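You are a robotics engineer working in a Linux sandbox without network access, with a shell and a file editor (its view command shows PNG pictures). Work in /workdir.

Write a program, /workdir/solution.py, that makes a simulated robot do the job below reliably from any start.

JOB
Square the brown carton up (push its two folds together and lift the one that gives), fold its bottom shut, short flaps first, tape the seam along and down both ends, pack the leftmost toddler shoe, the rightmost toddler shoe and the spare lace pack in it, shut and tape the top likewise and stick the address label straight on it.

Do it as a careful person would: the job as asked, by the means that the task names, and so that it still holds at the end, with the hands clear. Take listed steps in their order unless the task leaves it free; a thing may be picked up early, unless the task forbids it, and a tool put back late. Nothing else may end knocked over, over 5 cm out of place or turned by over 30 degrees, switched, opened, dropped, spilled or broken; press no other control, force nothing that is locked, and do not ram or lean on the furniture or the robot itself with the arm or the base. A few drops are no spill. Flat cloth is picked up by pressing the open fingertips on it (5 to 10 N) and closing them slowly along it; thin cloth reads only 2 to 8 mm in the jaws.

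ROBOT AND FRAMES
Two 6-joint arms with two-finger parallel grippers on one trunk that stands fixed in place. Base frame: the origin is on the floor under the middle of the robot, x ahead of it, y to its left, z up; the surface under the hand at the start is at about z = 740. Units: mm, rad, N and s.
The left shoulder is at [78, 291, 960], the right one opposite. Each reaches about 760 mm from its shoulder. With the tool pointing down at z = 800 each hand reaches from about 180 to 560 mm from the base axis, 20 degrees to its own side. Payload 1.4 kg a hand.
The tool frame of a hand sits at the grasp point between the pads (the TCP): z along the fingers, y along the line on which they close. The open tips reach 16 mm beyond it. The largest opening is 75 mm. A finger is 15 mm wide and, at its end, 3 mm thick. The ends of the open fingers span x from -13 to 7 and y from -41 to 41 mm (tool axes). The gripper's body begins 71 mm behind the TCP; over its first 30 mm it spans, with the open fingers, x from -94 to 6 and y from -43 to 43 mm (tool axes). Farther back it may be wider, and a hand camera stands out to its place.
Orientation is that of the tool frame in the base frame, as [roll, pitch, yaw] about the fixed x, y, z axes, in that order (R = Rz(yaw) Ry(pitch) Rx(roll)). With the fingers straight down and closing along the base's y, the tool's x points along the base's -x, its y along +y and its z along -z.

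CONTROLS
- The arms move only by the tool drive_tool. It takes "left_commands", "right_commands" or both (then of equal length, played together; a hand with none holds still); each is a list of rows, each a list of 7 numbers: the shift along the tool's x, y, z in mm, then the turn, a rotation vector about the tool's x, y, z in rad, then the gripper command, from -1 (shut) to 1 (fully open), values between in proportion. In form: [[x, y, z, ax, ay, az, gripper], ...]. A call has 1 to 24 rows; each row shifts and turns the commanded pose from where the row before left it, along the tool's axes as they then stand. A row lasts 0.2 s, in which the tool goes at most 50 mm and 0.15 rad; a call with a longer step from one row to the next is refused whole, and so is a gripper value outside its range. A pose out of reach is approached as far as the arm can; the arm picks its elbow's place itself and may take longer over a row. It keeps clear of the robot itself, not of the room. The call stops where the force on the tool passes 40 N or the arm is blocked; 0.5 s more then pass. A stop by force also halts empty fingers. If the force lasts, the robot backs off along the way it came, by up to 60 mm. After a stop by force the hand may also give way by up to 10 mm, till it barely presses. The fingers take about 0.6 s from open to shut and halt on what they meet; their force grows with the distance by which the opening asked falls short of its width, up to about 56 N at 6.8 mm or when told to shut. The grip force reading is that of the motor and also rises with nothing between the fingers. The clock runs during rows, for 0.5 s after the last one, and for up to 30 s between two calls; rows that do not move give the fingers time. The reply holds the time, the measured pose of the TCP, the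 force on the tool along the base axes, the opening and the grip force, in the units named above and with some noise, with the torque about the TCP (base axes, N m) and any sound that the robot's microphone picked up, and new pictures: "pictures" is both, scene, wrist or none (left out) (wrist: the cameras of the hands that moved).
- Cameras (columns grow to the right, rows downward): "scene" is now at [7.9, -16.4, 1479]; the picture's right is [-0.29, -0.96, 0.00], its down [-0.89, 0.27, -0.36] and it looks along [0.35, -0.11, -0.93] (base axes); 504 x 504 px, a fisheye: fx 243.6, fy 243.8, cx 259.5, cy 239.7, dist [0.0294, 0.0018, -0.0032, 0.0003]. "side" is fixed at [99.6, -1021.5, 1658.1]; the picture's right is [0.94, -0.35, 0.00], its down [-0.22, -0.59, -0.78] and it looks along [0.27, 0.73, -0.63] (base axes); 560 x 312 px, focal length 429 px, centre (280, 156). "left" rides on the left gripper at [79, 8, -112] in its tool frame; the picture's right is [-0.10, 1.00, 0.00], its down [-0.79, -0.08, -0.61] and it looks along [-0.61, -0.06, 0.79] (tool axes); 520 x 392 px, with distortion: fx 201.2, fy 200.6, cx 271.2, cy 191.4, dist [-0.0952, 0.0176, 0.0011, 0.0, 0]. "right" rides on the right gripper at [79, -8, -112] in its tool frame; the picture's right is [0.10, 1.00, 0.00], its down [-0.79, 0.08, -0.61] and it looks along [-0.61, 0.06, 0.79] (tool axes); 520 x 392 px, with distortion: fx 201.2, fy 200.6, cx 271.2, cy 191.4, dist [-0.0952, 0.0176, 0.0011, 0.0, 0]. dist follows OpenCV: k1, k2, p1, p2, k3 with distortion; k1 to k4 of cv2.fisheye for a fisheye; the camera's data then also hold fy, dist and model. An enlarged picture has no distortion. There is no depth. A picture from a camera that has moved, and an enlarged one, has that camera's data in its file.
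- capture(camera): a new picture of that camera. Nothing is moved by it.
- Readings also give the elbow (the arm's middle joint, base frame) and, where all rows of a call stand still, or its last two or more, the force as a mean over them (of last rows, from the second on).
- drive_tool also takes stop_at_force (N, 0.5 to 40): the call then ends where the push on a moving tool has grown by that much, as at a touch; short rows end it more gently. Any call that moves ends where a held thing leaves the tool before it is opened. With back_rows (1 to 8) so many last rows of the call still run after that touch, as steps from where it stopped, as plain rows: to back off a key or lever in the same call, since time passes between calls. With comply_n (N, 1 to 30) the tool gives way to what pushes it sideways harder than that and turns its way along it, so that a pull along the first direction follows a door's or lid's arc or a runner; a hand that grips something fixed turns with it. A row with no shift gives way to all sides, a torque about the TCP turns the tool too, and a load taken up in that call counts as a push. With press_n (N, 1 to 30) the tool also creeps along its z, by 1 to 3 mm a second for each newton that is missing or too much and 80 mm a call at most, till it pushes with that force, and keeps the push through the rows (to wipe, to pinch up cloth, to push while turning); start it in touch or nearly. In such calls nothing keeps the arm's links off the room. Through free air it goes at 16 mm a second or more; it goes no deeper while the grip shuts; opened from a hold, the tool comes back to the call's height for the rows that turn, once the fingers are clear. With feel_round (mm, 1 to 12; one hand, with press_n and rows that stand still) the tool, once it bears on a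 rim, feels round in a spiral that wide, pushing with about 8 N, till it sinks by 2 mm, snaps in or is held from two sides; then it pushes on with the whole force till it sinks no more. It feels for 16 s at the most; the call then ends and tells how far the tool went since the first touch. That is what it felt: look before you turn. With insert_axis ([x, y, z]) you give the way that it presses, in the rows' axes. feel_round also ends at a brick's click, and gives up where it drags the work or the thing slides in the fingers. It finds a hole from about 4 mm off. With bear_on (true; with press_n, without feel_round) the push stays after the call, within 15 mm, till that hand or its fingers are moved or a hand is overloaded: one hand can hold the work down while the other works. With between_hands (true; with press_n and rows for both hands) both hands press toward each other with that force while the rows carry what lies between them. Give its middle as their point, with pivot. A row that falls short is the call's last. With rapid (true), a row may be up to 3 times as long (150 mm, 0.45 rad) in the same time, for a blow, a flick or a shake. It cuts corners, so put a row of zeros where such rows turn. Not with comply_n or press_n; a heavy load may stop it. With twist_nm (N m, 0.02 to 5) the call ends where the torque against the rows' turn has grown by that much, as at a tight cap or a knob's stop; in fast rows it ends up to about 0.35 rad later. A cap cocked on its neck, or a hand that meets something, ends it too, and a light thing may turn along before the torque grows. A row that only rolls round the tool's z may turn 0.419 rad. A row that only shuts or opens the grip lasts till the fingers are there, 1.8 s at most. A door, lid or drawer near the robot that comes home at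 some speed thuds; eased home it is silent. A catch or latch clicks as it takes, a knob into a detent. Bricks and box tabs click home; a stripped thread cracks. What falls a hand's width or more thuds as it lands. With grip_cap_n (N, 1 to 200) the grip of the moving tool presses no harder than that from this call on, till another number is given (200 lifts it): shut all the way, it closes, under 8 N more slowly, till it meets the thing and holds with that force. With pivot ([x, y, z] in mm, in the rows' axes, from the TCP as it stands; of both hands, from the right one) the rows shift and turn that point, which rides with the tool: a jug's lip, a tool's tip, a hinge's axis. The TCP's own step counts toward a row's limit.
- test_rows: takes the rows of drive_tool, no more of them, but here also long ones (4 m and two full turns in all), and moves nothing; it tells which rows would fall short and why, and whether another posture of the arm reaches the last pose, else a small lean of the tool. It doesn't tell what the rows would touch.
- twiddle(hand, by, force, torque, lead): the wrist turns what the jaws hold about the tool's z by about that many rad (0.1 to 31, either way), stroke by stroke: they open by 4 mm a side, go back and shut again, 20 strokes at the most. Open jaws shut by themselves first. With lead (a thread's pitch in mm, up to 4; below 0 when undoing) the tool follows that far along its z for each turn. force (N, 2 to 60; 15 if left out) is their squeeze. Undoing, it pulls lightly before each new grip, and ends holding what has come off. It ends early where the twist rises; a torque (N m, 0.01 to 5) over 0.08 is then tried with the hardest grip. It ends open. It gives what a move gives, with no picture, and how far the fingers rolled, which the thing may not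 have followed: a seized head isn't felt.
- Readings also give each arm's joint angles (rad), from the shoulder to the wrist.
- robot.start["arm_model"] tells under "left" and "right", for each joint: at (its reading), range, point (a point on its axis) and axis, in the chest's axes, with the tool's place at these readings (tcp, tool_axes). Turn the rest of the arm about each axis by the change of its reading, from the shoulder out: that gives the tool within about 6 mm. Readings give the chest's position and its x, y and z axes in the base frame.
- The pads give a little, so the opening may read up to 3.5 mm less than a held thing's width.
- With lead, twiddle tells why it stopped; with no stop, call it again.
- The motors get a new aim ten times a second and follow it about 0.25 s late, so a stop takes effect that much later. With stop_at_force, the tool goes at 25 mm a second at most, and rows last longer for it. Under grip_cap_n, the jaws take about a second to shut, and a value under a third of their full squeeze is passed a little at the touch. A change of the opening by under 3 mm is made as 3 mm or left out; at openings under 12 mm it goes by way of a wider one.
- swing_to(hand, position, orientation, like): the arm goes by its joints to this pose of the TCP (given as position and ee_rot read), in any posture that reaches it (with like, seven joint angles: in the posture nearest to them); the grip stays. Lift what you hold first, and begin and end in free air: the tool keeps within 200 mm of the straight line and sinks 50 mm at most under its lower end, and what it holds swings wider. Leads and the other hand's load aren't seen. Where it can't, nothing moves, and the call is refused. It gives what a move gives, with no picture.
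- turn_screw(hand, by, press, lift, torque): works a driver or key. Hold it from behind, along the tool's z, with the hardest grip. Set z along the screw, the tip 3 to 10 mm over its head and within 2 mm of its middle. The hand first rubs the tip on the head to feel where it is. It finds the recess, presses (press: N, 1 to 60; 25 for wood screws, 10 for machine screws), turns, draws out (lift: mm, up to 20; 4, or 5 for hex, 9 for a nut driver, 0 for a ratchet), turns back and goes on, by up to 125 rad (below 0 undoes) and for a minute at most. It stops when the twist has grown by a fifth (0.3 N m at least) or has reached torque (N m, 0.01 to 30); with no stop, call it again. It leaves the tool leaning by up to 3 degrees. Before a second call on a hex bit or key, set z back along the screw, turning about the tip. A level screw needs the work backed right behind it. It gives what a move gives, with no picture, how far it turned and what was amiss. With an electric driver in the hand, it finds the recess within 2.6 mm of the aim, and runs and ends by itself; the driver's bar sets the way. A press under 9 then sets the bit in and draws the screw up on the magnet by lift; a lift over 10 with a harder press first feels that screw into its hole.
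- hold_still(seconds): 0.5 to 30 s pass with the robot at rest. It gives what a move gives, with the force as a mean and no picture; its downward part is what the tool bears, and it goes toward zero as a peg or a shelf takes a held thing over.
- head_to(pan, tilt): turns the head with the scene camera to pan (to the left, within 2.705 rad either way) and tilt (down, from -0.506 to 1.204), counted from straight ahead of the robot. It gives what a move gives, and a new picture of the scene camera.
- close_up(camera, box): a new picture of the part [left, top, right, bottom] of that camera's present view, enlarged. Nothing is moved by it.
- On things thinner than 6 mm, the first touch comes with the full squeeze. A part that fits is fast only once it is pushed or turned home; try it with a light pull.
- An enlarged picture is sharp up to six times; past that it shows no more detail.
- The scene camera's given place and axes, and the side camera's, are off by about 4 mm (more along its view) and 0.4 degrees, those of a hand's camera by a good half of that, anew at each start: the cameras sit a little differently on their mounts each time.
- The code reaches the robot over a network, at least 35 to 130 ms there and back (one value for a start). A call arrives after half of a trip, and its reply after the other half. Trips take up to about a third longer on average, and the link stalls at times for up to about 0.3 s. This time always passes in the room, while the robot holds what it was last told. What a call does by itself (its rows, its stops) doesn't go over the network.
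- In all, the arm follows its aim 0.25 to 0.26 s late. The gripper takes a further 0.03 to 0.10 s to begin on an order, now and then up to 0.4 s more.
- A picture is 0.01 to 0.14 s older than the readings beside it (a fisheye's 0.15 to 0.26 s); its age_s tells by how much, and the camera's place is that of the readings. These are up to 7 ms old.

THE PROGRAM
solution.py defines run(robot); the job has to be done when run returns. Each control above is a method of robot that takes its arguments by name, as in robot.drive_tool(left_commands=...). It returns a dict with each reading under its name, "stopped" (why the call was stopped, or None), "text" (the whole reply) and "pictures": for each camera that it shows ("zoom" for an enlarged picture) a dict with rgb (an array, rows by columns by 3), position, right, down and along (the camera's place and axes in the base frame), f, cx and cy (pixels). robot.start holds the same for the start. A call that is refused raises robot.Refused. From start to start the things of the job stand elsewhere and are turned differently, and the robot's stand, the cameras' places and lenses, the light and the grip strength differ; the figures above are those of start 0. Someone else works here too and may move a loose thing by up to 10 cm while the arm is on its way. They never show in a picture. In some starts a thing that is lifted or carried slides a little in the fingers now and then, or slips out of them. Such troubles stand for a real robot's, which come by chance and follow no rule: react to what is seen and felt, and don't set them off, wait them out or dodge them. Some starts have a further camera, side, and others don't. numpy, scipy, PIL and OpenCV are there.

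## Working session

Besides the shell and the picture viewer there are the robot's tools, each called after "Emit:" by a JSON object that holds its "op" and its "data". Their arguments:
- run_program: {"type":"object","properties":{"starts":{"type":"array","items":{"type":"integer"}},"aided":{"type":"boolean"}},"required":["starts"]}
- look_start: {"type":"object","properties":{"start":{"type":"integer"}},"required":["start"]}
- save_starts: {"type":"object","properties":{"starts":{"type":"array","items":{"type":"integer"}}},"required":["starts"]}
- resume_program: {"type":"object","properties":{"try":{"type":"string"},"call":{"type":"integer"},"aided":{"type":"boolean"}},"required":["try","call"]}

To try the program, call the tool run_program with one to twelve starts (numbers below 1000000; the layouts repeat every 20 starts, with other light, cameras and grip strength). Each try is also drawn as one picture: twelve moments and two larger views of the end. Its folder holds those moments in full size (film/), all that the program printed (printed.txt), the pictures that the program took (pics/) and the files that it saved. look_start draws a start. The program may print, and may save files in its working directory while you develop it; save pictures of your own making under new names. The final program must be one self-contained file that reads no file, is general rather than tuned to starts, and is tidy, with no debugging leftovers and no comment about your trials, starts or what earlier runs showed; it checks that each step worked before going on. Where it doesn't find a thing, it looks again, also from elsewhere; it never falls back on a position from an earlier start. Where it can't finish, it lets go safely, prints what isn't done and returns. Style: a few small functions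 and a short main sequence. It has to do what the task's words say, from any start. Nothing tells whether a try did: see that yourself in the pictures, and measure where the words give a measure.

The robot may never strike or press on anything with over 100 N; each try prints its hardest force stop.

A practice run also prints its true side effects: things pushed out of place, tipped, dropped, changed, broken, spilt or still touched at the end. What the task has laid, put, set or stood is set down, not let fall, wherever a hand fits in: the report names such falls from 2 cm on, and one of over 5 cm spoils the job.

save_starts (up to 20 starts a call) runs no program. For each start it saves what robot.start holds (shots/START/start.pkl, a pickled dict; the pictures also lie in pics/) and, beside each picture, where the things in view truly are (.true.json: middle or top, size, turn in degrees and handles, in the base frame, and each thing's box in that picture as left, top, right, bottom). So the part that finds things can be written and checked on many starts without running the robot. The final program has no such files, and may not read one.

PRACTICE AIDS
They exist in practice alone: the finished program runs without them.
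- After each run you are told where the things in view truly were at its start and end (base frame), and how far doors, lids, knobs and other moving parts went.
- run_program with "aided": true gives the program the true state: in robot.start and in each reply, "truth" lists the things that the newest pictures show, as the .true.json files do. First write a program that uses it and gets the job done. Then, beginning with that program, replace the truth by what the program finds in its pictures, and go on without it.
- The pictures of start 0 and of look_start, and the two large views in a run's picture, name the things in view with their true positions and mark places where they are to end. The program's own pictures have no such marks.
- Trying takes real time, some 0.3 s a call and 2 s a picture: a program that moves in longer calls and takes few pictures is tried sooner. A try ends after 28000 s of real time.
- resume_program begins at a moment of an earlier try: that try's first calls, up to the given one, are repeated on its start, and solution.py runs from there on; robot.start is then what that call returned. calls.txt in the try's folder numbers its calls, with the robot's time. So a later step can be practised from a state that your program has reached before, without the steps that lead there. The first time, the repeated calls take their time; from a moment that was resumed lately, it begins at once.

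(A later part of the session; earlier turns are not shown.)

```bash
cd /workdir; cat sol/d_box.py
```

```text
# ---------------------------------------------------------------- turning the carton
# A carton's frame is at the middle of its walls, with x along the seam toward the right hand.

OPEN, AJAR, SHUT = (0, 0, 0, 0), (90, 90, 45, 45), (90, 90, 90, 90)       # the upper flaps' angles
STATIONS = [(430, -180, -48), (445, -140, -45), (410, -210, -51), (455, -105, -41), (390, -235, -55),
            (375, -255, -58), (415, -150, -48), (425, -85, -44)]      # where both arms reach all round the carton, best first
LOW_STATIONS = [(460, -190, -56), (425, -200, -64), (400, -240, -66), (495, -115, -52), (400, -165, -72),
                (365, -265, -72), (520, -100, -41)]   # where a level hand at the top flaps clears the robot


def station(eyes, z, spots=STATIONS):
    """Where the carton has room to be folded and taped."""
    def room(spot):
        lane = patch(-200, 240 if z == ON_BOTTOM else 215, -40, 40)
        return min(eyes.room(spot.at(patch(-124, 124, -89, 89))) - 25, eyes.room(spot.at(lane)), 25)
    return max((Frame(x, y, z, deg) for x, y, deg in spots), key=room)


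def packing_spot(eyes):
    def room(spot):
        corners = spot.at(patch(-124, 124, -89, 89))
        return min(eyes.room(corners), corners[:, 0].min() - 140, eyes.support(corners) + 65, 65)
    return max((station(eyes, ON_FLAPS).moved(-70, -aside, ON_BOTTOM - ON_FLAPS) for aside in (0, 15, 30, 45, 60)), key=room)


def turn_on_end(arms, eyes):
    """Lift the carton between two finger pads near its upper left edge, so that it swings a quarter turn."""
    box, spot = eyes.carton(SHUT), station(eyes, ON_END).moved(22, -5, 0)
    start, end = box.moved(-98, 0, 20), spot.moved(20, 0, 96)
    turns = {"left": spin(Y, -60) @ tool(slant(-Y, 54), -X), "right": tool(slant(Y, 52), -X)}

    def axle(part, height=None, push=7.5, gap=0):
        frame = start.toward(end, part)
        up = TABLE + height - frame.origin[2] if height else 0
        return {hand: frame.goal(vec(0, k * (88 + gap), up), turns[hand], 75, push * vec(0, -k, 0.08), vec(-3, 37.5 * k, 16))
                for hand, k in SIDE.items()}
    arms.travel(axle(0, 280, 0, 40))
    arms.settle(axle(0, None, 0, 20))
    arms.move(axle(0, None, 0), axle(0), speed=6, wait=2)
    spy("turn")
    arms.move(axle(0.2, 205), axle(0.3, 245), axle(0.5, 284), speed=8, wait=6)
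    spy("turn")
    arms.move(axle(0.6, 258), axle(1), speed=6, wait=2)
    spy("turn")
    arms.move(axle(1, None, 0), axle(1, None, 0, 10), axle(1, 245, 0, 25), speed=8)
    arms.move(axle(1, 290, 0, 40))
    rest_hands(arms)
    eyes.box = spot
    eyes.carton(OPEN)
    if eyes.tape_on(patch(-120, -60, -8, 8, 124)) > 0.7:
        eyes.box = station(eyes, ON_FLAPS)
        raise Trouble("the carton hasn't swung round")


def turn_on_bottom(arms, eyes):
    """Take the carton by its uppermost flap, turn its opening up and set it down where it is to be packed."""
    box, spot = eyes.carton(), packing_spot(eyes)
    if box.origin[2] == ON_BOTTOM:
        return

    def hold(frame, tipped, up, back=0, jaw=0):
        tip, fingers = spin(Y, tipped - 90), slant(Y, 55)
        turn = spin(Y, max(0, 15 - tipped)) @ tool(fingers, -Y)       # a level hand would lock the wrist
        height = TABLE + TOP * sin(tipped) + 124 * cos(tipped) + up
        return {"right": Frame(*frame.origin[:2], height, frame.deg).goal(
            tip @ (on_flap(X, 0, 64, off=1.75)[0] - fingers * back), tip @ turn, jaw, NIL, NIL)}
    arms.travel(hold(box, 0, 90, 85, 66))
    arms.settle(hold(box, 0, 0, 65, 66))
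    arms.move(hold(box, 0, 0, 32, 66), hold(box, 0, 0, 0, 66), speed=8, trim=3)
    if not 1.2 < arms.grip("right", 0) < 9:
        raise Trouble("the right hand missed the flap")
    spy("turn")
    arms.right.load = NIL, 0.7
    arms.move(*[hold(box.toward(spot, tipped / 90), tipped, 14) for tipped in range(0, 91, 15)], speed=14)
    arms.right.load = NIL, 0
    arms.move(hold(spot, 90, -4), speed=6, wait=1)
    spy("turn")
    arms.grip("right", 50)
    arms.move(hold(spot, 90, 70, jaw=50), speed=15)
    eyes.box = spot
    rest_hands(arms)
    eyes.carton()


def stand_up(arms, eyes):
    """Take the lying carton by its upper bottom flap, turn its bottom up and stand it on its station."""
    tube, spot = eyes.carton(), station(eyes, ON_FLAPS)
    if tube.origin[2] == ON_FLAPS:
        return

    def hold(frame, tipped, flare, up, back=0, jaw=0):
        tip, inward = spin(X, -tipped), vec(0, cos(flare), -sin(flare))
        fingers = inward * cos(54) + X * sin(54)
        height = TABLE + 136 * sin(tipped) + 88 * cos(tipped) + up
        return {"left": Frame(*frame.origin[:2], height, frame.deg).goal(
            tip @ (vec(-48, -113, 86) - fingers * back), tip @ tool(fingers, inward), jaw, NIL, NIL)}
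    arms.travel(hold(tube, 0, 35, 55, 70, 62))
    arms.settle(hold(tube, 0, 35, -18, 70, 62))
    arms.move(hold(tube, 0, 35, 2, -3, 62), speed=8, trim=3)
    arms.move(hold(tube, 0, 35, 14), speed=8, wait=3)
    if not 1.2 < arms.left.opening < 9:
        raise Trouble("the left hand missed the flap")
    arms.left.load = NIL, 1.1
    clear = tube.moved(0, 25, 0)
    arms.move(*[hold(clear, tipped, 8, 22) for tipped in (18, 30)], speed=15)
    arms.move(*[hold(clear.toward(spot, part), tipped, 8, 22)
                for tipped, part in ((45, 0), (60, 0.1), (75, 0.3), (90, 0.6), (90, 1))], speed=15)
    arms.left.load = NIL, 0
    arms.move(hold(spot, 90, 6, -6), speed=6, wait=1)
    arms.grip("left", 62)
    arms.move(hold(spot, 90, 6, 100, jaw=62), speed=15)
    eyes.box = spot
    rest_hands(arms)
    eyes.carton()


# ---------------------------------------------------------------- flaps

TO_SQUARE, PAST_SQUARE = [-24, 0, 16, 35, 55, 75, 90], [108, 126, 144, 158]


def aslant(along, across, camera):
    """A tool that points down, by so many degrees along the seam and across it."""
    return tool(vec(sin(along) / cos(along), sin(across) / cos(across), -1), heading(camera))


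def creasing(deg):
    return np.interp(deg, [0, 14, 160], [0, 4.6, 6])


# A folder tells for each angle of a short flap: the hand, the flap's side, the tool's axes, the place along
# the flap and the force.

def left_folder(deg):
    return "left", -X, aslant(np.interp(deg, [0, 90, 130, 158], [42, 40, 28, 15]), 0, 180), 0, creasing(deg)


def right_folder(deg):
    knots = [5, -12, -20, -8], [28, 24, 22, 12], [-75, -62, -52, -55]
    return "right", X, aslant(*[np.interp(deg, [0, 90, 130, 158], k) for k in knots]), 0, creasing(deg)


def keeper(deg):
    return "right", X, aslant(4, 0, -147), -42, max(0, deg - 45) / 10


def folding(arms, box, folders, deg, push=1, up=0):
    """A hand that folds nothing holds the carton where it is, against the other's push."""
    step = {}
    for hand, side, turn, along, force in (folder(deg) for folder in folders):
        point, normal = on_flap(side, deg, 66, along, 6.5)
        step[hand] = box.goal(point + up * Z, turn, 0, -normal * push * force)
        against = -(step[hand].push + push * arms[hand].trim) * [1, 1, 0]
    return {hand: step.get(hand) or arms[hand].goal._replace(push=against) for hand in SIDE}


def fold(arms, box, folders, stops):
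    """Push short flaps in through these angles. Tell whether they went all the way."""
    arms.travel(folding(arms, box, folders, stops[0] - 4, 0, 60))
    arms.settle(folding(arms, box, folders, stops[0], 0), within=4)
    for last, deg in zip(stops, stops[1:]):
        arms.move(*[folding(arms, box, folders, d) for d in ((last + deg) / 2, deg)], speed=10, trim=6, wait=8 * (deg > 155))
        for _ in range(3):
            if deg < 60 and max(np.linalg.norm(arms[hand].miss()) for hand in SIDE) > 7:
                arms.move(folding(arms, box, folders, deg), speed=10, trim=6)
        log("fold", deg, *[(h[0], (arms[h].miss() @ box.turn).round(), ((arms[h].goal.push + arms[h].trim) @ box.turn).round(1)) for h in SIDE])
    spy("box")
    return max(np.linalg.norm(arms[hand].miss()) for hand in SIDE) < 32


def let_spring(arms, box, folders, deg):
    steps = [folding(arms, box, folders, d, 0) for d in range(deg - 20, 20, -20)]
    arms.move(*steps, folding(arms, box, folders, 30, 0, 55), speed=15)


def wall_stop(box, gap=0, up=0):
    """The left hand's open fingertips against the left wall."""
    return {"left": box.goal(vec(-127 - gap, 0, 25 + up), aslant(42, 0, 180), 66)}


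def pinch(box, up=-6, jaw=None, push=NIL):
    """The right hand at the right flap."""
    turn = tool(slant(Y, 35), -Y)
    return {"right": box.goal(on_flap(X, 0, 72, off=1.75)[0] - turn[:, 2] * up, turn, jaw, push, NIL)}


def lead(arms, box, spot):
    """Take the open carton by its right flap and slide it to a spot."""
    arms.travel(pinch(box, 80, 60))
    arms.settle(pinch(box, 50))
    arms.move(pinch(box), speed=12, wait=1, trim=3)
    if not 1.2 < arms.grip("right", 0) < 9:
        raise Trouble("the right hand missed the flap")
    arms.move(*[pinch(box.toward(spot, part)) for part in np.linspace(0.2, 1, 5)], speed=10, wait=1)


def let_go_of_flap(arms, box):
    arms.grip("right", 50)
    arms.move(pinch(box, 70), speed=15)


def wedge_square(arms, box, spot):
    """With the right flap held, draw the walls square and fold the left flap in, where it keeps them so."""
    def wedge(frame, deg, force, up=0):
        point, normal = on_flap(-X, deg, 70, -25, 3.5)
        return {"left": frame.goal(point + up * Z, tool(slant(X, 24), Y), 40, -normal * force, vec(-3, -20, 16)),
                **pinch(spot, push=normal * force * [1, 1, 0])}
    arms.travel(wedge(box, -15, 0, 70))
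    arms.settle({"left": wedge(box, -15, 0, 35)["left"]})
    arms.move(wedge(box, -15, 0), wedge(box, 0, 0), wedge(box, 10, 2), wedge(spot, 14, 2), wedge(spot, 30, 3),
              wedge(spot, 52, 4), speed=8)
    arms.move(wedge(spot, 30, 0), wedge(spot, 10, 0), wedge(spot, 10, 0, 50), speed=15)


def fold_left_flap(arms, eyes):
    spot = station(eyes, eyes.box.origin[2])
    lead(arms, eyes.carton(), spot)
    eyes.box = spot
    if spot.origin[2] == ON_FLAPS:
        wedge_square(arms, eyes.carton(), spot)
    box = eyes.carton()
    folded = fold(arms, box, [left_folder], TO_SQUARE + PAST_SQUARE)
    let_spring(arms, box, [left_folder], 158)
    let_go_of_flap(arms, box)
    if not folded and box.origin[2] == ON_BOTTOM:       # a bottom flap is bent once more, with the right one
        raise Trouble("the left flap doesn't go down")


def fold_right_flap(arms, eyes):
    box = eyes.carton((90, 0, 0, 0))
    arms.travel(wall_stop(box, 35, 135))
    arms.settle(wall_stop(box, 25))
    arms.move(wall_stop(box), speed=8)
    folded = fold(arms, box, [right_folder], TO_SQUARE + [96])
    let_spring(arms, box, [right_folder], 96)
    arms.move(wall_stop(box, 30), wall_stop(box, 35, 135))
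    if box.origin[2] == ON_FLAPS:
        box = eyes.carton((90, 45, 0, 0))
        folded = fold(arms, box, [left_folder, right_folder], [25, 65, 90] + PAST_SQUARE)
        let_spring(arms, box, [left_folder, right_folder], 158)
    rest_hands(arms)
    if eyes.carton((90, 70, 0, 0)).origin[2] == ON_FLAPS and eyes.gaping() or not folded:
        raise Trouble("the short flaps aren't down")


def flap_end(box, side, deg, back=0, jaw=None, press=0):
    """The level left hand at the left end of a long flap."""
    point, hinge = (on_flap(side, deg, out, 0, 1.75)[0] for out in (67, 0))
    turn = tool(X + 0.18 * unit(hinge - point) - 0.1 * Z * (box.origin[2] < 850), hinge - point)
    return {"left": box.goal(point - 104 * X - back * turn[:, 2], turn, jaw, -press * Z, NIL)}


def steer(arms, eyes, side, deg, spots):
    """Take a long flap by its end and slide the carton to its station. Tell where that is by the hand's readings."""
    held, spot = eyes.carton(), station(eyes, eyes.box.origin[2], spots)
    arms.travel(flap_end(held.moved(0, 0, 45), side, deg, 70, 56))
    arms.settle(flap_end(held, side, deg, 55))
    arms.move(flap_end(held, side, deg), speed=10, wait=1, trim=3)
    if not 1.2 < arms.grip("left", 0) < 9:
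        raise Trouble("the left hand missed the flap")
    for _ in range(3):
        box, last = eyes.carton(), held
        if box.apart(spot) < 12:
            break
        held = Frame(*spot.at(box.local(held.origin)), held.deg + spot.deg - box.deg)
        arms.move(*[flap_end(last.toward(held, part), side, deg) for part in (0.3, 0.7, 1)], speed=10, wait=1)
    return held


def let_go_of_end(arms, held, side, deg):
    arms.grip("left", 36)
    arms.move(flap_end(held, side, deg, 55), flap_end(held.moved(0, 0, 45), side, deg, 70), speed=15)


def roll_flap(arms, eyes, side, keep=False):
    """The light carton would tip under a push, so the hand turns the flap while it bears down.
    With keep, the right flap is held down meanwhile: over the goods it can't be bent far enough to stay so."""
    start = max(0, eyes.carton().flaps[2 if side[1] > 0 else 3]) if eyes.failures else 0
    held = steer(arms, eyes, side, start, LOW_STATIONS if eyes.box.origin[2] == ON_BOTTOM else STATIONS)
    if keep:
        fold(arms, eyes.box, [keeper], TO_SQUARE[3:] + [97])
    arms.move(*[flap_end(held, side, deg, press=6) for deg in np.linspace(start, 89, 7)], speed=8, wait=12)
    spy("box")
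    log("roll", arms.left.miss() @ held.turn, arms.left.opening)
    if keep:
        arms.shift(right=130 * Z)
    arms.move(flap_end(held, side, 65, press=4), flap_end(held, side, 46), speed=10)
    let_go_of_end(arms, held, side, 46)
    rest_hands(arms)
    eyes.flaps = AJAR if side[1] < 0 else (90, 90, 45, 0)


def straddle(box, up, press=0):
    """The left hand's open fingertips on both long flaps."""
    return {"left": box.goal(vec(-65, 0, TOP + up), tool(slant(X, 28 + up / 8), -X), 72, -press * Z, vec(4, 0, 16))}


def hold_shut(arms, eyes):
    box = eyes.carton()
    arms.move(straddle(box, 95), speed=40)
    arms.settle(straddle(box, 76))
    box = eyes.carton_from("left")
    arms.settle(straddle(box, 68))
    for up, press in ((45, 2), (30, 8), (12, 14), (0, 18), (0, 20)):
        arms.move(straddle(box, up, press), speed=6, trim=5)
    if eyes.carton(SHUT).flaps[2:].min() < 58 or abs(arms.left.miss()[2]) > 15:
        raise Trouble("the long flaps aren't held shut")


def spy(tag):
    pass


def log(*words):
    print(*words, file=open("log.txt", "a"))
```

```bash
cd /workdir; cat sol/e_tape.py; cat sol/h_run.py
```

```text
# ---------------------------------------------------------------- taping
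# The gun's frame is at its middle as it lies on its side, with x from the handle to the roller.

ROLLER, HANDLE, GUN_WEIGHT = vec(141, -50, 0), vec(-50, -17.5, -4), (vec(25, 0, 0), 4.6)
GUN_GRASP = tool(slant(X, 5), X)
LANE = np.r_[grid(range(-116, 117, 3), [-6, 6], [TOP + 1]), grid([-124], [-6, 6], range(14, 42, 3))]


def in_hand(point):
    return (point - HANDLE) @ GUN_GRASP


def at_gun(gun, up, jaw=None):
    """The right hand at the gun's handle; close to the robot's plate it comes in aslant."""
    gap = np.linalg.norm((abs(gun.at(HANDLE)) - PLATE_CORNER).clip(0))
    away = spin(X, np.interp(gap, [55, 95], [14, 0]))
    return {"right": gun.goal(HANDLE + 29 * Z + away @ Z * up, away @ GUN_GRASP, jaw, NIL, NIL)}


def whereabouts(arms, eyes, kind):
    """The frame of the leftmost thing of a kind. After a failure it is looked for anew."""
    if eyes.failures:
        with suppress(Trouble):
            look_for(arms, eyes, kind, len(eyes.places[kind.name]))
    return eyes.places[kind.name][0]


def come_over(arms, eyes, hand, kind, above):
    """Bring a hand over the place where a thing was last seen, and make sure of it with the hand's camera.
    After a failure the head has just looked for it, and that will do."""
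    places = eyes.places[kind.name]
    arms.travel(above(places[0], 150))
    arms.settle(above(places[0], 0), within=4)
    thing = eyes.thing_from(hand, kind) or eyes.failures and places[0]
    if not thing or thing.apart(places[0]) > (28 if kind is SHOE else 45) + 10 * eyes.failures:
        arms.move(above(places[0], 150))
        raise Trouble(f"the {kind.name} isn't where it was")
    along = places[0].local(thing.origin)[0] * (kind is SHOE)       # seen end on, this is unsure
    places[0] = thing.moved(np.clip(along * 0.6, -9, 9) - along, 0, 0)
    return places[0]


def reach_down(arms, hand, over):
    """Lower the open hand round a low thing till its tips meet the table, and lift them just clear of it."""
    arms.settle(over(6), speed=10)
    for up in range(0, -40, -6):
        arms.move(over(up), speed=6, trim=3)
        if arms[hand].miss()[2] < -4:
            break
    print("   table at", round(up - arms[hand].miss()[2]))
    arms.settle(over(min(4, up - arms[hand].miss()[2] + 6)), speed=6)


def take_gun(arms, eyes):
    whereabouts(arms, eyes, GUN)
    gun = come_over(arms, eyes, "right", GUN, lambda gun, up: at_gun(gun, 70 + 0.7 * up, 56))
    reach_down(arms, "right", lambda up: at_gun(gun, up))
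    if not 16 < arms.grip("right", 0) < 28:
        raise Trouble("the right hand missed the tape gun")
    arms.right.load, arms.right.source = (in_hand(GUN_WEIGHT[0]), GUN_WEIGHT[1]), arms.right.source or arms.right.goal
    arms.move(at_gun(gun, 10), at_gun(gun, 230), speed=14)


def put_back(arms, hand):
    """Set what a hand carries down where it was taken."""
    arm = arms[hand]

    def over(up):
        closing = arm.source.turn[:, 1]
        return {hand: arm.source._replace(point=arm.source.point + up * unit(Z - closing * closing[2]))}
    arms.travel(over(230), 25)
    arms.settle(over(30), speed=15)
    arms.move(over(2), speed=6, trim=2)
    arm.load = NIL, 0
    arms.move(over(0), speed=5, wait=1)
    arms.grip(hand, min(75, arm.opening + 33))
    arms.move(over(50), over(170), speed=20)
    arm.source = None


class Roller:
    """Guides the gun's roller in the carton's frame: by place along a face, by force into it."""

    def __init__(self, arms, box):
        self.arms, self.box, self.at = arms, box, in_hand(ROLLER)
        self.x, self.z, self.force, self.heard = 0, 0, NIL, ""

    def goal(self, x, z, pitch, push=NIL, y=0, yaw=0):
        nose = vec(cos(pitch), 0, -sin(pitch))
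        turn = spin(Z, yaw) @ np.c_[nose, np.cross(-Y, nose), -Y] @ GUN_GRASP
        return {"right": self.box.goal(vec(x, y, z), turn, 0, push, self.at)}

    def hover(self, x):
        self.arms.travel(self.goal(x, TABLE + 250 - self.box.origin[2], 90), 25)

    def go(self, x, z, pitch, push_x=None, push_z=None, speed=6, yaw=0):
        """Where no push is given, the force that the last step lacked is added; sideways it gives way beyond 5 N."""
        push = vec(self.force[0] if push_x is None else push_x, self.force[1], self.force[2] if push_z is None else push_z)
        self.arms.move(self.goal(x, z, pitch, push, 0, yaw), speed=speed)
        self.heard += self.arms.heard
        force = push + self.arms.right.strain() @ self.box.turn
        aside = self.arms.right.stiffness() @ self.box.turn[:, 1] @ self.box.turn
        self.force = np.clip(force - aside / aside[1] * (force[1] - np.clip(force[1], -5, 5)), -30, 30)
        self.x, y, self.z = self.box.local(self.arms.right.place(self.at))
        log("  %d %d %d > %d %d %d F" % (x, z, pitch, self.x, y, self.z), *self.force.round(1), self.arms.heard.split("\n")[0], truly(self))

    def listen(self, end):
        if "rip" not in self.heard:
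            raise Trouble(f"no tape ran off at the carton's {end} end")

    def correct(self, x, z):
        """Take the roller to be at (x, z), as felt from the carton's faces."""
        self.at = self.at + self.box.turn @ vec(x - self.x, 0, z - self.z) @ self.arms.right.turn
        self.x, self.z = x, z

    def align(self, eyes):
        """See how far to the side the roller truly is."""
        arm, across = self.arms.right, self.box.turn[:, 1]
        off = (eyes.roller() - arm.place(self.at)) @ across
        self.at = self.at + off * across @ arm.turn


def side_hold(box, up, press=0, pull=0):
    """The left fingertip on the back flap, out of the gun's way."""
    return {"left": box.goal(vec(-75, 64, TOP + 3 + up), aslant(36, -46, -170), 0, -press * Z - pull * X)}


def tape_first_end(roller):
    """Press the tape on the right end wall, roll up it and over the edge."""
    roller.go(163, 0, 92, 0, 0, speed=15)
    roller.go(146, 0, 92, -1.5)
    for push in (-3, -5.5):
        roller.go(roller.x, 0, 92, push)
    wall = roller.x
    for z in (8, 20, 32):
        roller.go(wall, z, 92, -6)
    roller.listen("right")
    for z in range(38, 100, 5):
        roller.go(wall, z, 92, -2.2)
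        if roller.x < wall - 12:
            break
    else:
        raise Trouble("the roller doesn't come over the carton's edge")
    over = roller.z + 4
    for inside in (21, 30):
        roller.go(wall - inside, over, 92, 0, 0)
        roller.go(wall - inside, over - 4, 92, None, -1.5)
        roller.go(wall - inside, roller.z - 3, 92, None, -7)
        if roller.x < wall - 12:
            break
        roller.go(wall + 4, over + 6, 92, 0, 0)
    roller.go(wall - 40, roller.z, 92, None, -7)
    roller.correct(roller.x + 135 - wall, 65)


def roll_to(roller, x, press=8):
    """The roller doesn't slide sideways, so it is steered the way that it is pushed, but not into the left elbow."""
    pitch = np.interp(x, [-110, -20, 60, 100], [22, 60, 88, 92])
    roller.go(x, roller.z, pitch, None, -press, yaw=max(-1.3 * roller.force[1], np.interp(x, [-100, -60], [1, -7])))


def tape_far_end(roller):
    """Roll on till the roller drops over the edge, then down the left end wall, and tip the blade into the tape."""
    for x in (*range(45, -91, -15), *range(-104, -180, -7)):
        if x >= -104:
            top = roller.z
        roll_to(roller, x, 8 if x > -100 else 5.5)
        if roller.z < top - 10:
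            break
    roller.force = NIL
    clear = max(roller.x - 12, x - 24)
    for down in (28, 36):
        roller.go(clear, top - down, 18, yaw=6)       # turned so, the handle clears the left arm
    idle, roller.heard = roller.force[0], ""
    roller.go(roller.x, top - 36, 18, idle + 1.6, yaw=6)
    for down, pitch, yaw in ((36, 18, 4), (46, 20, 0), (55, 23, 0), (62, 27, 0)):
        roller.go(roller.x, top - down, pitch, idle + 5, yaw=yaw)
        if roller.force[2] < -9:
            raise Trouble("the gun catches on the carton's edge")
    for pitch in range(35, 66, 6):
        roller.go(roller.x, top - down, pitch, idle + 4.6)
        if "snap" in roller.arms.heard:
            break
    roller.arms.move(roller.goal(roller.x - 25, top - down, 38), roller.goal(roller.x - 35, top + 25, 38, y=-35), speed=12)


def tape_seam(arms, eyes, box):
    roller = Roller(arms, box)
    roller.hover(125)
    roller.go(165, 95, 92, 0, 0, speed=15)
    roller.go(165, 20, 92, 0, 0, speed=15)
    roller.align(eyes)
    tape_first_end(roller)
    for x in (80, 60):
        roll_to(roller, x)
    arms.move(straddle(box, 35), speed=10)
    arms.move(side_hold(box, 35))
    arms.settle(side_hold(box, 10))
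    arms.move(side_hold(box, 0), side_hold(box, 0, 9), side_hold(box, 0, 17, 1.5), speed=6, trim=3)
    tape_far_end(roller)
    roller.hover(100)
    arms.move(side_hold(box, 0), side_hold(box, 60), speed=15)
    roller.listen("left")


def stow_gun(arms, eyes):
    """Put the gun back; if it has slipped out on the way, pick it up again first."""
    if arms.right.source:
        if eyes.failures:
            take_gun(arms, eyes)
        put_back(arms, "right")


def tape(arms, eyes):
    if eyes.carton().apart(station(eyes, eyes.box.origin[2])) > 25 and eyes.flaps == AJAR:
        let_go_of_end(arms, steer(arms, eyes, Y, 47, STATIONS), Y, 47)
    take_gun(arms, eyes)
    hold_shut(arms, eyes)
    tape_seam(arms, eyes, eyes.box)
    if not attempt(arms, eyes, stow_gun):
        print("Not done: put the tape gun back")
    rest_hands(arms)
    eyes.carton(SHUT)
    if eyes.tape_on(LANE) < 0.95:
        raise Trouble("the tape doesn't cover the seam")


# ---------------------------------------------------------------- the job

STEPS = [
    ("find the things", look_round),
    ("calibrate the left arm", calibrate, "left"),
    ("calibrate the right arm", calibrate, "right"),
    ("square the carton up", square_up),
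    ("stand it bottom up", stand_up),
    ("fold the left bottom flap", fold_left_flap),
    ("fold the right bottom flap", fold_right_flap),
    ("fold the back bottom flap", roll_flap, Y),
    ("fold the front bottom flap", roll_flap, -Y),
    ("tape the bottom", tape),
    ("turn the carton on its end", turn_on_end),
    ("turn it on its bottom", turn_on_bottom),
    ("pack the leftmost shoe", pack, SHOE, 43, 39),
    ("pack the rightmost shoe", pack, SHOE, 43, -44),
    ("pack the lace pack", pack, PACK, 68, 0, 44),
    ("fold the left top flap", fold_left_flap),
    ("fold the right top flap", fold_right_flap),
    ("fold the back top flap", roll_flap, Y, True),
    ("fold the front top flap", roll_flap, -Y),
    ("tape the top", tape),
    ("stick the label on", stick_label),
    ("press the label down", press_label),
]


def let_go(arms):
    """Put back what is carried, let go of the rest and draw the hands away."""
    for arm in (arms.left, arms.right):
        arms.move({arm.hand: Goal(arm.place(), arm.turn)}, speed=10, wait=6)
        if arm.source and arm.opening > 12 > arm.jaw:
            arms.shift(15, **{arm.hand: Z * max(0, TABLE + 285 - arm.tcp[2])})
            put_back(arms, arm.hand)
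        else:
            arm.load = NIL, 0
            arms.grip(arm.hand, min(75, arm.opening + 25))
            arms.shift(15, **{arm.hand: 20 * Z - 50 * arm.turn[:, 2]})
            rest_hands(arms, [arm.hand])
    rest_hands(arms)


def attempt(arms, eyes, step, *arguments):
    """Tell whether a step worked, at one of several tries."""
    for eyes.failures in range(6):
        try:
            step(arms, eyes, *arguments)
            return True
        except Trouble as trouble:
            print("Trouble:", trouble)
            spy("box")
        for _ in range(3):
            with suppress(Trouble):
                let_go(arms)
                break
    return False


def run(robot):
    arms = Arms(robot)
    eyes = Eyes(arms)
    for done, (_, *step) in enumerate(STEPS):
        if not attempt(arms, eyes, *step):
            print("Not done:", "; ".join(name for name, *_ in STEPS[done:]))
            return
    print("The carton is packed, taped and labelled.")
```

```bash
cd /workdir; cat sol/g_label.py; cat tools/t_413.py; cat tools/e
```

```text
# ---------------------------------------------------------------- the label
# The label's frame is at its middle, with x from its free end toward the feeder.

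# The fingers point skew degrees off the label's x; they dip by themselves, and pitch about the label's y.
Hold = namedtuple("Hold", "hand skew camera dip pitch")
HOLDS = [Hold("left", skew, camera, 0, pitch) for pitch in (15, 25, 34) for skew in (0, -15, 15, -30, 30) for camera in (90, -90)]
HOLDS += [Hold("right", skew, -90, dip, 10) for dip in (10, 24, 36) for skew in (50, 60, 40)]
PINCH = -38       # between the label's end and the feeder's lip
PAPER, LIP = 0.25, 1.2      # jaws that read more hold these


def fingers_on_label(hold):
    return tool(slant(heading(hold.skew), 90 - hold.dip), heading(hold.skew + hold.camera))


def at_label(label, hold, x, up, jaw=None, back=0):
    turn = spin(Y, hold.pitch) @ fingers_on_label(hold)
    return {hold.hand: label.goal(vec(x, -hold.skew / 6, up) - back * heading(hold.skew), turn, jaw, NIL, TIP + 3 * Z)}


def label_hold(box, label):
    """The first way to take the label that is within reach and clear of the carton."""
    return min(HOLDS, key=lambda hold: max(3, *[awkward(at_label(label, hold, PINCH, 0, back=back), box, TOP) for back in (0, 42)]))


def take_label(arms, eyes, box):
    """Pinch the label's free end and draw it off the feeder. Tell how to hold it level."""
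    label = (eyes.find(LABEL, eyes.places[LABEL.name][0].origin, 140) or [look_for(arms, eyes, LABEL)])[0].moved(0, 0, 75)
    hold = label_hold(box, label)
    print("  ", hold)
    x, low = PINCH - 4 * sin(hold.skew)**2 + min(5 * eyes.failures, 10), -8 * sin(hold.dip + hold.pitch)
    arms.travel(at_label(label, hold, x, 130, 0, 48))
    arms.settle(at_label(label, hold, x, 65, back=52))
    label = eyes.label_from(hold.hand, label)
    arms.settle(at_label(label, hold, x, 0, 52, 43))
    for _ in range(5):
        arms.settle(at_label(label, hold, x, low), speed=8)
        spy(hold.hand)
        opening = arms.grip(hold.hand, 0)
        print("   opening", x, opening)
        if opening < LIP:
            arms.move(*[at_label(label, hold, x - out, up) for out, up in ((10, 6), (30, 25), (65, 65), (85, 140))], speed=8)
            return hold._replace(dip=0, pitch=12)
        arms.grip(hold.hand, 40)
        x -= 5
    raise Trouble("the fingers don't get hold of the label")


def true_up(arms, eyes, hold):
    """Show the label to the head, with the carton behind it. Tell where and how to hold it so that it lands straight."""
    arms.travel(at_label(eyes.box.moved(0, -24, TOP), hold, -80, 130, 0), 20)
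    arms.settle(at_label(eyes.box.moved(0, -24, TOP), hold, -85, 100), speed=10)
    spy("label")
    aside, deg = eyes.label_in(hold)
    top = eyes.box.moved(0, -41 - aside + (hold.skew - deg) / 6, TOP)
    return top, hold._replace(skew=hold.skew - deg, pitch=38 + abs(hold.skew) / 6)


def presser(top, hand, x, up, press=0):
    """A fingertip on top of the carton."""
    turn = aslant(-12, 18, -120) if hand == "right" else aslant(40, -42, 135)
    return {hand: top.goal(vec(x, 14 * (hand == "left"), 3 + up), turn, 0, -press * Z)}


def lay_label(arms, top, hold):
    """Let the hanging end touch down, lay the rest after it, and hold it down while the finger comes off."""
    other = "right" if hold.hand == "left" else "left"
    ahead = 1.8 * (hold.pitch - 38)       # the steeper it hangs, the nearer to the hand its end comes down
    arms.travel(at_label(top, hold, ahead - 9, 140, 0), 20)
    arms.settle(at_label(top, hold, ahead - 9, 112), speed=10)
    spy(hold.hand)
    spy("label")
    arms.move(*[at_label(top, hold, x + ahead * (up - 15) / 70, up) for x, up in ((-10, 76), (-20, 54), (-30, 32), (-36, 15))], speed=6)
    spy("label")
    arms.travel(presser(top, other, 45, 110))
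    arms.settle(presser(top, other, 36, 30))
    arms.move(presser(top, other, 36, 0), presser(top, other, 36, 0, 8), speed=6)
    arms.move(at_label(top, hold, -38, 20, 14), speed=4, wait=2)
    arms.move(at_label(top, hold, -45, 20, back=10), at_label(top, hold, -52, 28, back=42), speed=5)
    spy("label")
    arms.move(at_label(top.moved(0, 30 * SIDE[hold.hand], 0), hold, -52, 60, back=50))
    arms.move(presser(top, other, 36, 0), presser(top, other, 36, 25), speed=8)
    rest_hands(arms)
    spy("label")


def stick_label(arms, eyes):
    hold = take_label(arms, eyes, eyes.carton(SHUT))
    for _ in range(2):
        lay_label(arms, *true_up(arms, eyes, hold))
        with suppress(Trouble):
            return stuck_label(eyes)
    raise Trouble("the label doesn't stay on the carton")


def stuck_label(eyes):
    for label in eyes.find(STUCK, eyes.carton(least_match=0.5).origin, 90):
        return label
    raise Trouble("the label isn't on the carton")


def press_label(arms, eyes):
    """Dab the label down all over; a stroke would drag the carton along."""
    label = stuck_label(eyes).moved(0, 0, 2 * TOP)
    arms.travel(presser(label, "right", 40, 60))
    for x, y in grid([40, 0, -40], [-22, 0, 22]):
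        arms.move(*[presser(label.moved(0, y, 0), "right", x, up, press)
                    for up, press in ((18, 0), (0, 0), (0, 5), (0, 0), (18, 0))], speed=10)
    rest_hands(arms)
    spy("label")
    if abs(wrap(stuck_label(eyes).deg - eyes.box.deg, 180)) > 10:
        raise Trouble("the label is askew")
import sys; sys.path.insert(0,'/workdir/dev')
from harness import *
q=vec(1.707, 0.075, 2.393, -0.93, 2.606, -0.904); A=forward('right',q); B,r=arm_balls(*A)
print(A[0].round(),B.round().tolist(),np.hypot(B[:,0]+35,B[:,1]).round(),overlaps('right',q,FLAWLESS))
L=np.linspace(*A[2][2:4],5); print(np.hypot(L[:,0]+35,L[:,1]).round())
box=Frame(421,-84,ON_FLAPS,-45); R=Roller(None,box)
for p in((-125,65,22,1),(-149,35,18,6),(-149,27,18,6),(-139,27,18,4),(-134,17,20,0),(-133,10,23,0),(-149,27,18,0)):
    g=R.goal(*p[:3],yaw=p[3])['right']; q=posture('right',g); B,r=arm_balls(*forward('right',q)); print(p,(q*100).round(),round(lean('right',g)),np.hypot(B[:,0]+35,B[:,1]).round(),B[:5,2].round())
print()
for box,label in((Frame(416,-211,ON_BOTTOM,-53),Frame(711,-232,815,-90)),(Frame(425,-179,ON_BOTTOM,-50),Frame(765,-127,815,-45))):
  hold=label_hold(box,label); print(hold)
  hold=hold._replace(dip=0,pitch=12)
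  g=at_label(box.moved(0,-24,TOP),hold,-85,100)['right']; print('show lean',lean('right',g))
  for deg in(-8,0,8):
    top=box.moved(0,-41-hold.skew/6+(hold.skew-deg)/6,TOP); h=hold._replace(skew=hold.skew-deg,pitch=38+abs(hold.skew)/6); ahead=1.8*(h.pitch-38); o=[]
    for x,up in ((-9,112),(-10,76),(-20,54),(-30,32),(-36,15)):
        g=at_label(top,h,x+ahead*min(1,(up-15)/70),up)['right']; q=posture('right',g); T=forward('right',q)[1]
        o.append((np.degrees(box.turn.T@g.turn@turn_between(g.turn,T))).round().astype(int).tolist())
    print(deg,o,(q*100).round())
#!/bin/bash
cd /workdir; (echo "from ed import *"; cat) > /tmp/e.py; PYTHONPATH=tools:$PYTHONPATH python3 /tmp/e.py && python3 tools/lint.py
```

```bash
cd /workdir; ls -d */121_start409 */*/121_start409 2>/dev/null; cat tools/pn.py; d=$(find . -maxdepth 3 -name 121_start409); echo $d; ls $d/pics | tail -40; cat $d/printed.txt | tail; grep -n "def label_in" -A42 sol/b_see.py; cat dev/harness.py
```

```text
runs/121_start409
# pn.py cols scale globs... -> v/a.png of png files under runs/
import sys,glob,cv2
from dv import sheet
fs=[f for g in sys.argv[3:] for f in sorted(glob.glob('/workdir/runs/'+g))]
sheet([cv2.imread(f)[...,::-1] for f in fs],[f[14:-4].replace('start','').replace('pics/','') for f in fs],int(sys.argv[1]),float(sys.argv[2]))
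./runs/121_start409
711_zoom.json
711_zoom.png
712_zoom.json
712_zoom.png
726_zoom.json
726_zoom.png
727_zoom.json
727_zoom.png
736_zoom.json
736_zoom.png
737_zoom.json
737_zoom.png
750_zoom.json
750_zoom.png
751_zoom.json
751_zoom.png
761_zoom.json
761_zoom.png
762_zoom.json
762_zoom.png
775_zoom.json
775_zoom.png
776_zoom.json
776_zoom.png
785_zoom.json
785_zoom.png
786_zoom.json
786_zoom.png
800_zoom.json
800_zoom.png
801_zoom.json
801_zoom.png
810_zoom.json
810_zoom.png
811_zoom.json
811_zoom.png
825_zoom.json
825_zoom.png
826_zoom.json
826_zoom.png
Trouble: the label is askew
Trouble: the label is askew
Trouble: the label is askew
Trouble: the label is askew
Trouble: the label is askew
Trouble: the label is askew
Not done: press the label down
400:    def label_in(self, hold):
401-        """How far to the side of the fingertips the label's middle line is, and how it is turned in them."""
402-        arm, picture = self.arms[hold.hand], self.look(self.box.origin + TOP * Z, 60)
403-        top = picture.cover([self.box.at(block(-116, 116, -81, 81, TOP, TOP))])
404-
405-        def shape(x, y, deg, droop):
406-            turn = arm.turn @ fingers_on_label(hold).T @ spin(Z, deg) @ spin(Y, droop)
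407-            return [arm.place() + (SHEET + [x, y, 0]) @ turn.T]
408-        meant = vec(-PINCH, hold.skew / 6, 0, 12)
409-        fit, match = picture.fit(lambda p: like_paper(p) * top, shape, meant, vec(8, 8, 4, 4), trust=10)
410-        seen("held", picture, (fit, hold, self.box), 1, match)
411-        if match < 0.3 and arm.opening < PAPER:
412-            raise Trouble("the label isn't in the hand")
413-        return (fit if match > 0.6 else meant)[1:3]
414-
415-    def survey(self):
416-        """Find where the table ends and where the leaflet stands."""
417-        things = np.array([thing.origin for kind in (SHOE, PACK, LABEL) for thing in self.places[kind.name]])
418-        self.corner = table_corner(self.look(vec(480, 100, TABLE), 115), things, self.places[FLAT.name][0].deg + 90)
419-        print("   corner", *self.corner.origin.round(), round(self.corner.deg))
420-        WALLS[:] = [self.corner]
421-        picture = self.look(vec(580, -330, TABLE), 120)
422-        paper = (abs(picture.warm - 13) < 9) & (picture.light > 0) & ~picture.hidden
423-        self.leaflet = cv2.blur(picture.sample(paper, MAP), (9, 9)) > 0.42
424-        self.chart()
425-
426-    def chart(self):
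427-        """Map how far each place of the table is from the leaflet and the things."""
428-        taken = self.leaflet.astype("uint8")
429-        for kind, shape in ((SHOE, SHOE.shape), (PACK, PACK.shape), (LABEL, [FEEDER]), (GUN, WHOLE_GUN)):
430-            for part in (thing.at(part) for thing in self.places[kind.name] for part in shape):
431-                cv2.fillConvexPoly(taken, cv2.convexHull(cells(part)), 1)
432-        self.clear = CELL * (cv2.distanceTransform(1 - taken, cv2.DIST_L2, 5) - cv2.distanceTransform(taken, cv2.DIST_L2, 5))
433-
434-    def room(self, points):
435-        columns, rows = cells(points).T
436-        return self.clear[rows, columns].min()
437-
438-    def support(self, points):
439-        """How far points are from the table's front edge."""
440-        return self.corner.local(points)[..., 0].min()
441-
442-    def carton(self, flaps=None, least_match=0.66):
"dev only: loads sol/*.py into one namespace, adds checkpoints and truth eyes"
import sys,glob,pickle,json,os,types
sys.path.insert(0,'/workdir/dev'); sys.path.insert(0,'/workdir/tools')
import numpy as np
np.set_printoptions(precision=1,suppress=True,linewidth=200)
S=types.ModuleType('S'); sys.modules['S']=S
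for f in sorted(glob.glob('/workdir/sol/*.py')): exec(compile(open(f).read(),f,'exec'),S.__dict__)
from S import *
import cv2
LAY=pickle.load(open('/workdir/looks/layouts.pkl','rb'))
def things(k):
    L=LAY[k]; fl=Frame(*L['flat'][0][:2],740,L['flat'][0][2]); R=[('shoe',s,(54,143,63)) for s in L['shoes']]+[('pack',L['pack'][0],(75,45,28))]
    R+=[('gun',L['gun'][0] if L['gun'] else (*fl.at(vec(365,177,0))[:2],fl.deg+180),(307,125,58))]
    l=L['label'][0]; R+=[('feeder',(*(vec(*l[:2],0)+27*heading(l[2]+90))[:2],l[2]),(120,118,75))]
    lf=[o for o in L['other'] if 'leaflet' in o[0]]
    if lf: R+=[('leaflet',lf[0][1],(420,193,265))]
    elif k in(0,2,4,5,7,8,11,17): R+=[('leaflet',(*fl.at(vec(0,429,0))[:2],fl.deg),(420,193,265))]
    return R
class Tap:
    "counts calls, keeps checkpoints"
    def __init__(s,robot): s.r=robot; s.start=robot.start; s.Refused=robot.Refused; s.n=0; s.last=robot.start; s.truth=robot.start.get('truth')
    def __getattr__(s,name):
        def f(**k):
            r=getattr(s.r,name)(**k); s.n+=1
            if 'left_position' in r: s.last=r
            if 'truth' in r: s.truth=r['truth']
            if r.get('pictures'): s.pic=r
            if name=='drive_tool':
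                x=[l for l in r['text'].split('\n') if l and not l.startswith(('stops so','time','left_','right_','chest','head pan','left joints','right joints'))]
                if x and x[0].replace(', rip','')!='heard: rip': print('   !',s.n,' '.join(x)[:150])
            return r
        return f
def slack(hand, goal):
    q = inverse(hand, goal.point - goal.turn @ goal.at, goal.turn)
    return min((q - LOW).min(), (HIGH - q).min())
def key(r): return np.r_[r['time'],r['left_position'],r['right_position']]
class Dev:
    def __init__(s,robot,Eyes=None):
        s.tap=Tap(robot); s.arms=Arms(s.tap); s.eyes=(Eyes or TruthEyes)(s.arms); s.v={}
        if robot.start['time']>0:
            for f in sorted(glob.glob('/workdir/runs/*/ck_*.pkl'),key=os.path.getmtime)[::-1]:
                with open(f,'rb') as h:
                    k=pickle.load(h); d=key(robot.start)-k
                    if -.1<d[0]<9 and abs(d[1:]).max()<3:
                        s.tap.n,s.arms.left,s.arms.right,e,s.v=pickle.load(h); s.eyes.__dict__.update(e); print('resumed',f[9:]); break
            else: raise SystemExit('no checkpoint')
    def mark(s,name):
        with open(f'ck_{name}.pkl','wb') as h:
            pickle.dump(key(s.tap.last),h); pickle.dump((s.tap.n,s.arms.left,s.arms.right,{k:v for k,v in s.eyes.__dict__.items() if k not in('arms','r')},s.v),h)
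        print('== %s: call %d t%d'%(name,s.tap.n,s.tap.last['time']))
    def show(s,tag=''):
        print('  ',tag,*['| %s miss%s w%.0f'%(h[0],s.arms[h].miss().round().astype(int),s.arms[h].opening) for h in SIDE])
    def zoom(s,cam,P,half):
        from cam import Cam
        try: c=Cam(s.tap.capture(camera=cam)['pictures'][cam])
        except s.tap.Refused: cam='scene'; c=Cam(s.tap.capture(camera=cam)['pictures'][cam])
        u,v=c.project(np.array(P,float)); H,W=c.rgb.shape[:2]; a=half;b=half*H/W
        u=np.clip(u,a,W-a);v=np.clip(v,b,H-b)
        return s.tap.close_up(camera=cam,box=[int(x) for x in(u-a,v-b,u+a,v+b)])
def show(F): return '(%.0f,%.0f,%.0f,%.0f)'%(*F.origin,F.deg)
class TruthEyes:
    def __init__(s,arms): s.arms=arms; s.k=None
    def layout(s,k):
        s.k=k; m=np.ones((300,400),'uint8')
        for n,p,sz in things(k):
            P=Frame(*p[:2],0,p[2]).at(np.array([(i*sz[0]/2,j*sz[1]/2,0) for i,j in((1,1),(1,-1),(-1,-1),(-1,1))]))
            if n=='gun': P=Frame(*p[:2],0,p[2]).at(np.c_[[(-153,-30),(-153,-5),(-20,-5),(-10,45),(35,63),(80,45),(95,0),(135,-20),(153,-45),(150,-62),(90,-62),(-20,-32)],np.zeros(12)])
            cv2.fillPoly(m,[((P[:,1::-1]+[1000,200])/4).round().astype('int32')],0)
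        s.map=4*(cv2.distanceTransform(m,cv2.DIST_L2,5)-cv2.distanceTransform(1-m,cv2.DIST_L2,5))
    def room(s,P): i=((P[...,:2]+[200,1000])/4).round().astype(int); return s.map[i[...,0],i[...,1]].min(-1)
    def zoom(s,P,half):
        u,v=np.clip(s.head.pixels(P),half,504-half)
        return s.arms.robot.close_up(camera='scene',box=[int(x) for x in(u-half,v-half,u+half,v+half)])
    def keep(s,tag,r,**more):
        pickle.dump(dict(pic=next(iter(r['pictures'].values())),truth=r['truth'],arms={h:(s.arms[h].tcp,s.arms[h].turn,s.arms[h].opening) for h in SIDE},**more),open('d_%03d_%s.pkl'%(s.arms.robot.n,tag),'wb'))
    def truth(s,P=None,half=90):
        s.r=s.zoom(P,half) if P is not None else s.arms.robot.capture(camera='scene')
        s.T=s.r['truth']; return {t['name']:t for t in s.T}
    def survey(s):
        s.head=Picture(s.arms.call('head_to',pan=-.3,tilt=1.1)['pictures']['scene']); f=s.flat()
        s.layout(int(np.argmin([f.apart(Frame(*L['flat'][0][:2],740,L['flat'][0][2])) for L in LAY])))
        for P in((520,180),(520,-200),(300,-520)): s.keep('survey',s.zoom(vec(*P,740),100))
    def flat(s):
        T=s.truth(); T.update(s.truth(vec(350,-180,740),110)); w,k=[(T['brown carton %s wall'%n],k) for n,k in(('right',-120),('left',120),('back',-85)) if 'brown carton %s wall'%n in T][0]
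        a=np.cross(Z,w['axis']); a*=-np.sign(a[1]); f=Frame(*(vec(*w['centre'])+k*a)[:2],740,bearing(a)); print('   flat',show(f)); s.keep('flat',s.r,frame=(*f.origin,f.deg)); return f
    def carton(s,guess=None):
        T=s.truth(guess.origin if guess else vec(330,-220,828),90); C={}; A=[]; B=[]
        g=lambda n:T.get('brown carton'+n)
        ax=[vec(*g(' %s wall'%n)['axis']) for n in('right','back','left') if g(' %s wall'%n)]
        ax=unit(np.mean(ax,0)) if ax else -X if guess is None else Z*np.sign(guess.origin[2]-830)
        for n,L,k,h in(('front',A,1,51),('right',B,1,46.6),('back',A,-1,51),('left',B,-1,46.6)):
            w=g('' if n=='front' else ' %s wall'%n)
            for e,sg in(('bottom',1),('top',-1)):
                f=g(' %s %s flap'%(n,e))
                if f: L.append(-k*sg*vec(*f['axis'])); C[n]=vec(*f['pivot'])-sg*h*ax
            if w:
                C[n]=vec(*w['centre'])
                if 'pivot' in w and not L: L.append(k*unit(C[n]-w['pivot']))
        if not C: print('   box hidden'); return guess
        a=unit(C['right']-C['left']) if 'left' in C and 'right' in C else unit(np.mean(A,0)) if A else np.cross(ax,np.mean(B,0))
        b=unit(C['back']-C['front']) if 'back' in C and 'front' in C else unit(np.mean(B,0)) if B else np.cross(a,ax)
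        c=np.mean([C[n]-o for n,o in(('right',120*a),('left',-120*a),('back',85*b),('front',-85*b)) if n in C],0); F=Frame(*c,wrap(bearing(a)+55,180)-55)
        s.now={''.join(w[0] for w in n.split()[2:]):t['now'] for n,t in sorted(T.items()) if 'now' in t and 'carton' in n}
        s.keep('box',s.r,c=c,a=a,b=b,ax=ax)
        print('   box',show(F),'th%.0f'%np.degrees(np.arccos(a@b)),' '.join('%s%.0f'%(k[:2],v) for k,v in s.now.items() if abs(v)>2.5 and k[1]!='w')); return F
    def roller(s):
        g=s.truth(s.arms.right.place(in_hand(vec(60,-10,20))),60).get('red tape gun'); c,h=vec(*g['centre']),vec(*g['handles'][0]); G=s.arms.right.turn@GUN_GRASP.T; u=unit(h-c); v=unit(np.cross(G[:,2],u)); u0=unit(vec(-93.3,-17.4,0))
        p=c+u*(ROLLER@u0)+v*(ROLLER@np.cross(Z,u0)); s.keep('roller',s.r,p=p)
        return p
def truly(r):
    T={t['name']:t for t in r.arms.robot.capture(camera='scene').get('truth',[])}; g=T.get('red tape gun')
    if not g: return ''
    c,h=vec(*g['centre']),vec(*g['handles'][0]); A=r.arms.right; G=A.turn@GUN_GRASP.T; u=unit(h-c); v=unit(np.cross(G[:,2],u)); u0=unit(vec(-93.3,-17.4,0)); p=c+u*(ROLLER@u0)+v*(ROLLER@np.cross(Z,u0))
    e=np.degrees(np.cross(G@u0,u))@G
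    return '| true %d %d %d dh %d %d %d rot %.1f %.1f'%(*r.box.local(p).round(),*((h-A.place(in_hand(vec(-93.3,-17.4,0))))@G).round(),e[1],e[2])
S.truly=lambda r:''
```

```bash
cd /workdir; ls runs/121_start409/pics/*.png | tail -42 | head -24 | xargs -n1 basename | tr '\n' ' '; echo; ls runs/121_start412/pics/*.png | tail -16 | xargs -n1 basename | tr '\n' ' '; echo; for r in 117_start369 117_start372 116_start352 115_start329 115_start332; do ls runs/$r/pics/*.png | tail -12 | xargs -n1 basename | tr '\n' ' '; echo; done; ls runs/121_start409; sed -n 668,702p runs/121_start409/calls.txt | cut -c1-160; ls runs | tr '\n' ' ' | tail -c 1500
```

```text
527_zoom.png 535_zoom.png 536_zoom.png 541_zoom.png 543_zoom.png 550_right.png 564_zoom.png 568_left.png 576_zoom.png 582_zoom.png 647_zoom.png 648_zoom.png 649_zoom.png 650_zoom.png 655_right.png 668_zoom.png 684_zoom.png 685_zoom.png 686_zoom.png 687_zoom.png 701_zoom.png 702_zoom.png 711_zoom.png 712_zoom.png 
601_zoom.png 604_left.png 611_zoom.png 617_zoom.png 683_zoom.png 684_zoom.png 685_zoom.png 686_zoom.png 690_right.png 701_zoom.png 719_zoom.png 720_zoom.png 721_zoom.png 722_zoom.png 735_zoom.png 736_zoom.png 
655_right.png 667_zoom.png 717_zoom.png 718_zoom.png 747_zoom.png 748_zoom.png 776_zoom.png 777_zoom.png 806_zoom.png 807_zoom.png 835_zoom.png 836_zoom.png 
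651_zoom.png 652_zoom.png 653_zoom.png 654_zoom.png 659_right.png 673_zoom.png 688_zoom.png 689_zoom.png 690_zoom.png 691_zoom.png 705_zoom.png 706_zoom.png 
729_zoom.png 730_zoom.png 731_zoom.png 732_zoom.png 736_right.png 749_zoom.png 766_zoom.png 767_zoom.png 768_zoom.png 769_zoom.png 782_zoom.png 783_zoom.png 
706_zoom.png 708_zoom.png 716_zoom.png 721_zoom.png 722_zoom.png 723_zoom.png 724_zoom.png 725_zoom.png 739_zoom.png 740_zoom.png 741_zoom.png 742_zoom.png 
505_left.png 507_zoom.png 517_zoom.png 519_left.png 523_left.png 532_left.png 534_zoom.png 544_zoom.png 546_left.png 551_left.png 553_zoom.png 562_zoom.png 
calls.txt
film
film.png
pics
printed.txt
solution.py
668 1270.2 s drive_tool
669 1271.6 s drive_tool
670 1273.4 s drive_tool
671 1275.5 s drive_tool
672 1277.4 s drive_tool
673 1279.2 s drive_tool
674 1280.8 s drive_tool
675 1283.1 s drive_tool
676 1283.2 s close_up
677 1283.5 s close_up
678 1287.0 s drive_tool
679 1290.6 s drive_tool
680 1293.7 s drive_tool
681 1296.9 s drive_tool
682 1300.9 s drive_tool
683 1304.0 s drive_tool
684 1307.2 s drive_tool
685 1311.2 s drive_tool
686 1314.3 s drive_tool
687 1317.5 s drive_tool
688 1318.7 s drive_tool
689 1322.1 s drive_tool
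690 1322.2 s close_up
691 1322.5 s close_up
692 1324.6 s drive_tool
693 1326.0 s drive_tool
694 1327.8 s drive_tool
695 1329.9 s drive_tool
696 1331.8 s drive_tool
697 1333.6 s drive_tool
698 1335.2 s drive_tool
699 1337.7 s drive_tool
700 1337.7 s close_up
701 1338.0 s close_up
702 1341.6 s drive_tool
t185 104_start187 104_start189 104_start191 104_start193 104_start194 104_start195 104_start198 104_start199 105_start200 105_start201 105_start202 105_start204 105_start206 105_start209 105_start210 105_start211 105_start212 105_start213 105_start214 105_start216 106_start214 107_start214 108_start214 109_start213 110_start222 110_start224 110_start226 110_start229 110_start231 110_start232 110_start233 110_start234 111_start244 111_start252 111_start253 111_start254 112_start260 112_start261 112_start267 112_start268 113_start267 114_start262 114_start263 114_start264 114_start265 114_start269 114_start272 114_start273 114_start274 114_start277 114_start284 114_start287 114_start293 115_start302 115_start304 115_start305 115_start309 115_start310 115_start311 115_start312 115_start313 115_start315 115_start316 115_start329 115_start332 116_start340 116_start341 116_start343 116_start346 116_start347 116_start348 116_start352 116_start353 116_start354 116_start357 116_start358 116_start359 117_start362 117_start363 117_start364 117_start365 117_start367 117_start368 117_start369 117_start370 117_start371 117_start372 117_start375 117_start376 118_start302 118_start362 118_start365 118_start369 119_start262 119_start302 119_start362 119_start382 120_start302 120_start362 120_start365 120_start373 121_start400 121_start402 121_start405 121_start406 121_start408 121_start409 121_start412 121_start413 121_start414 121_start416 121_start417 121_start419 122_start408 123_start413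 
```

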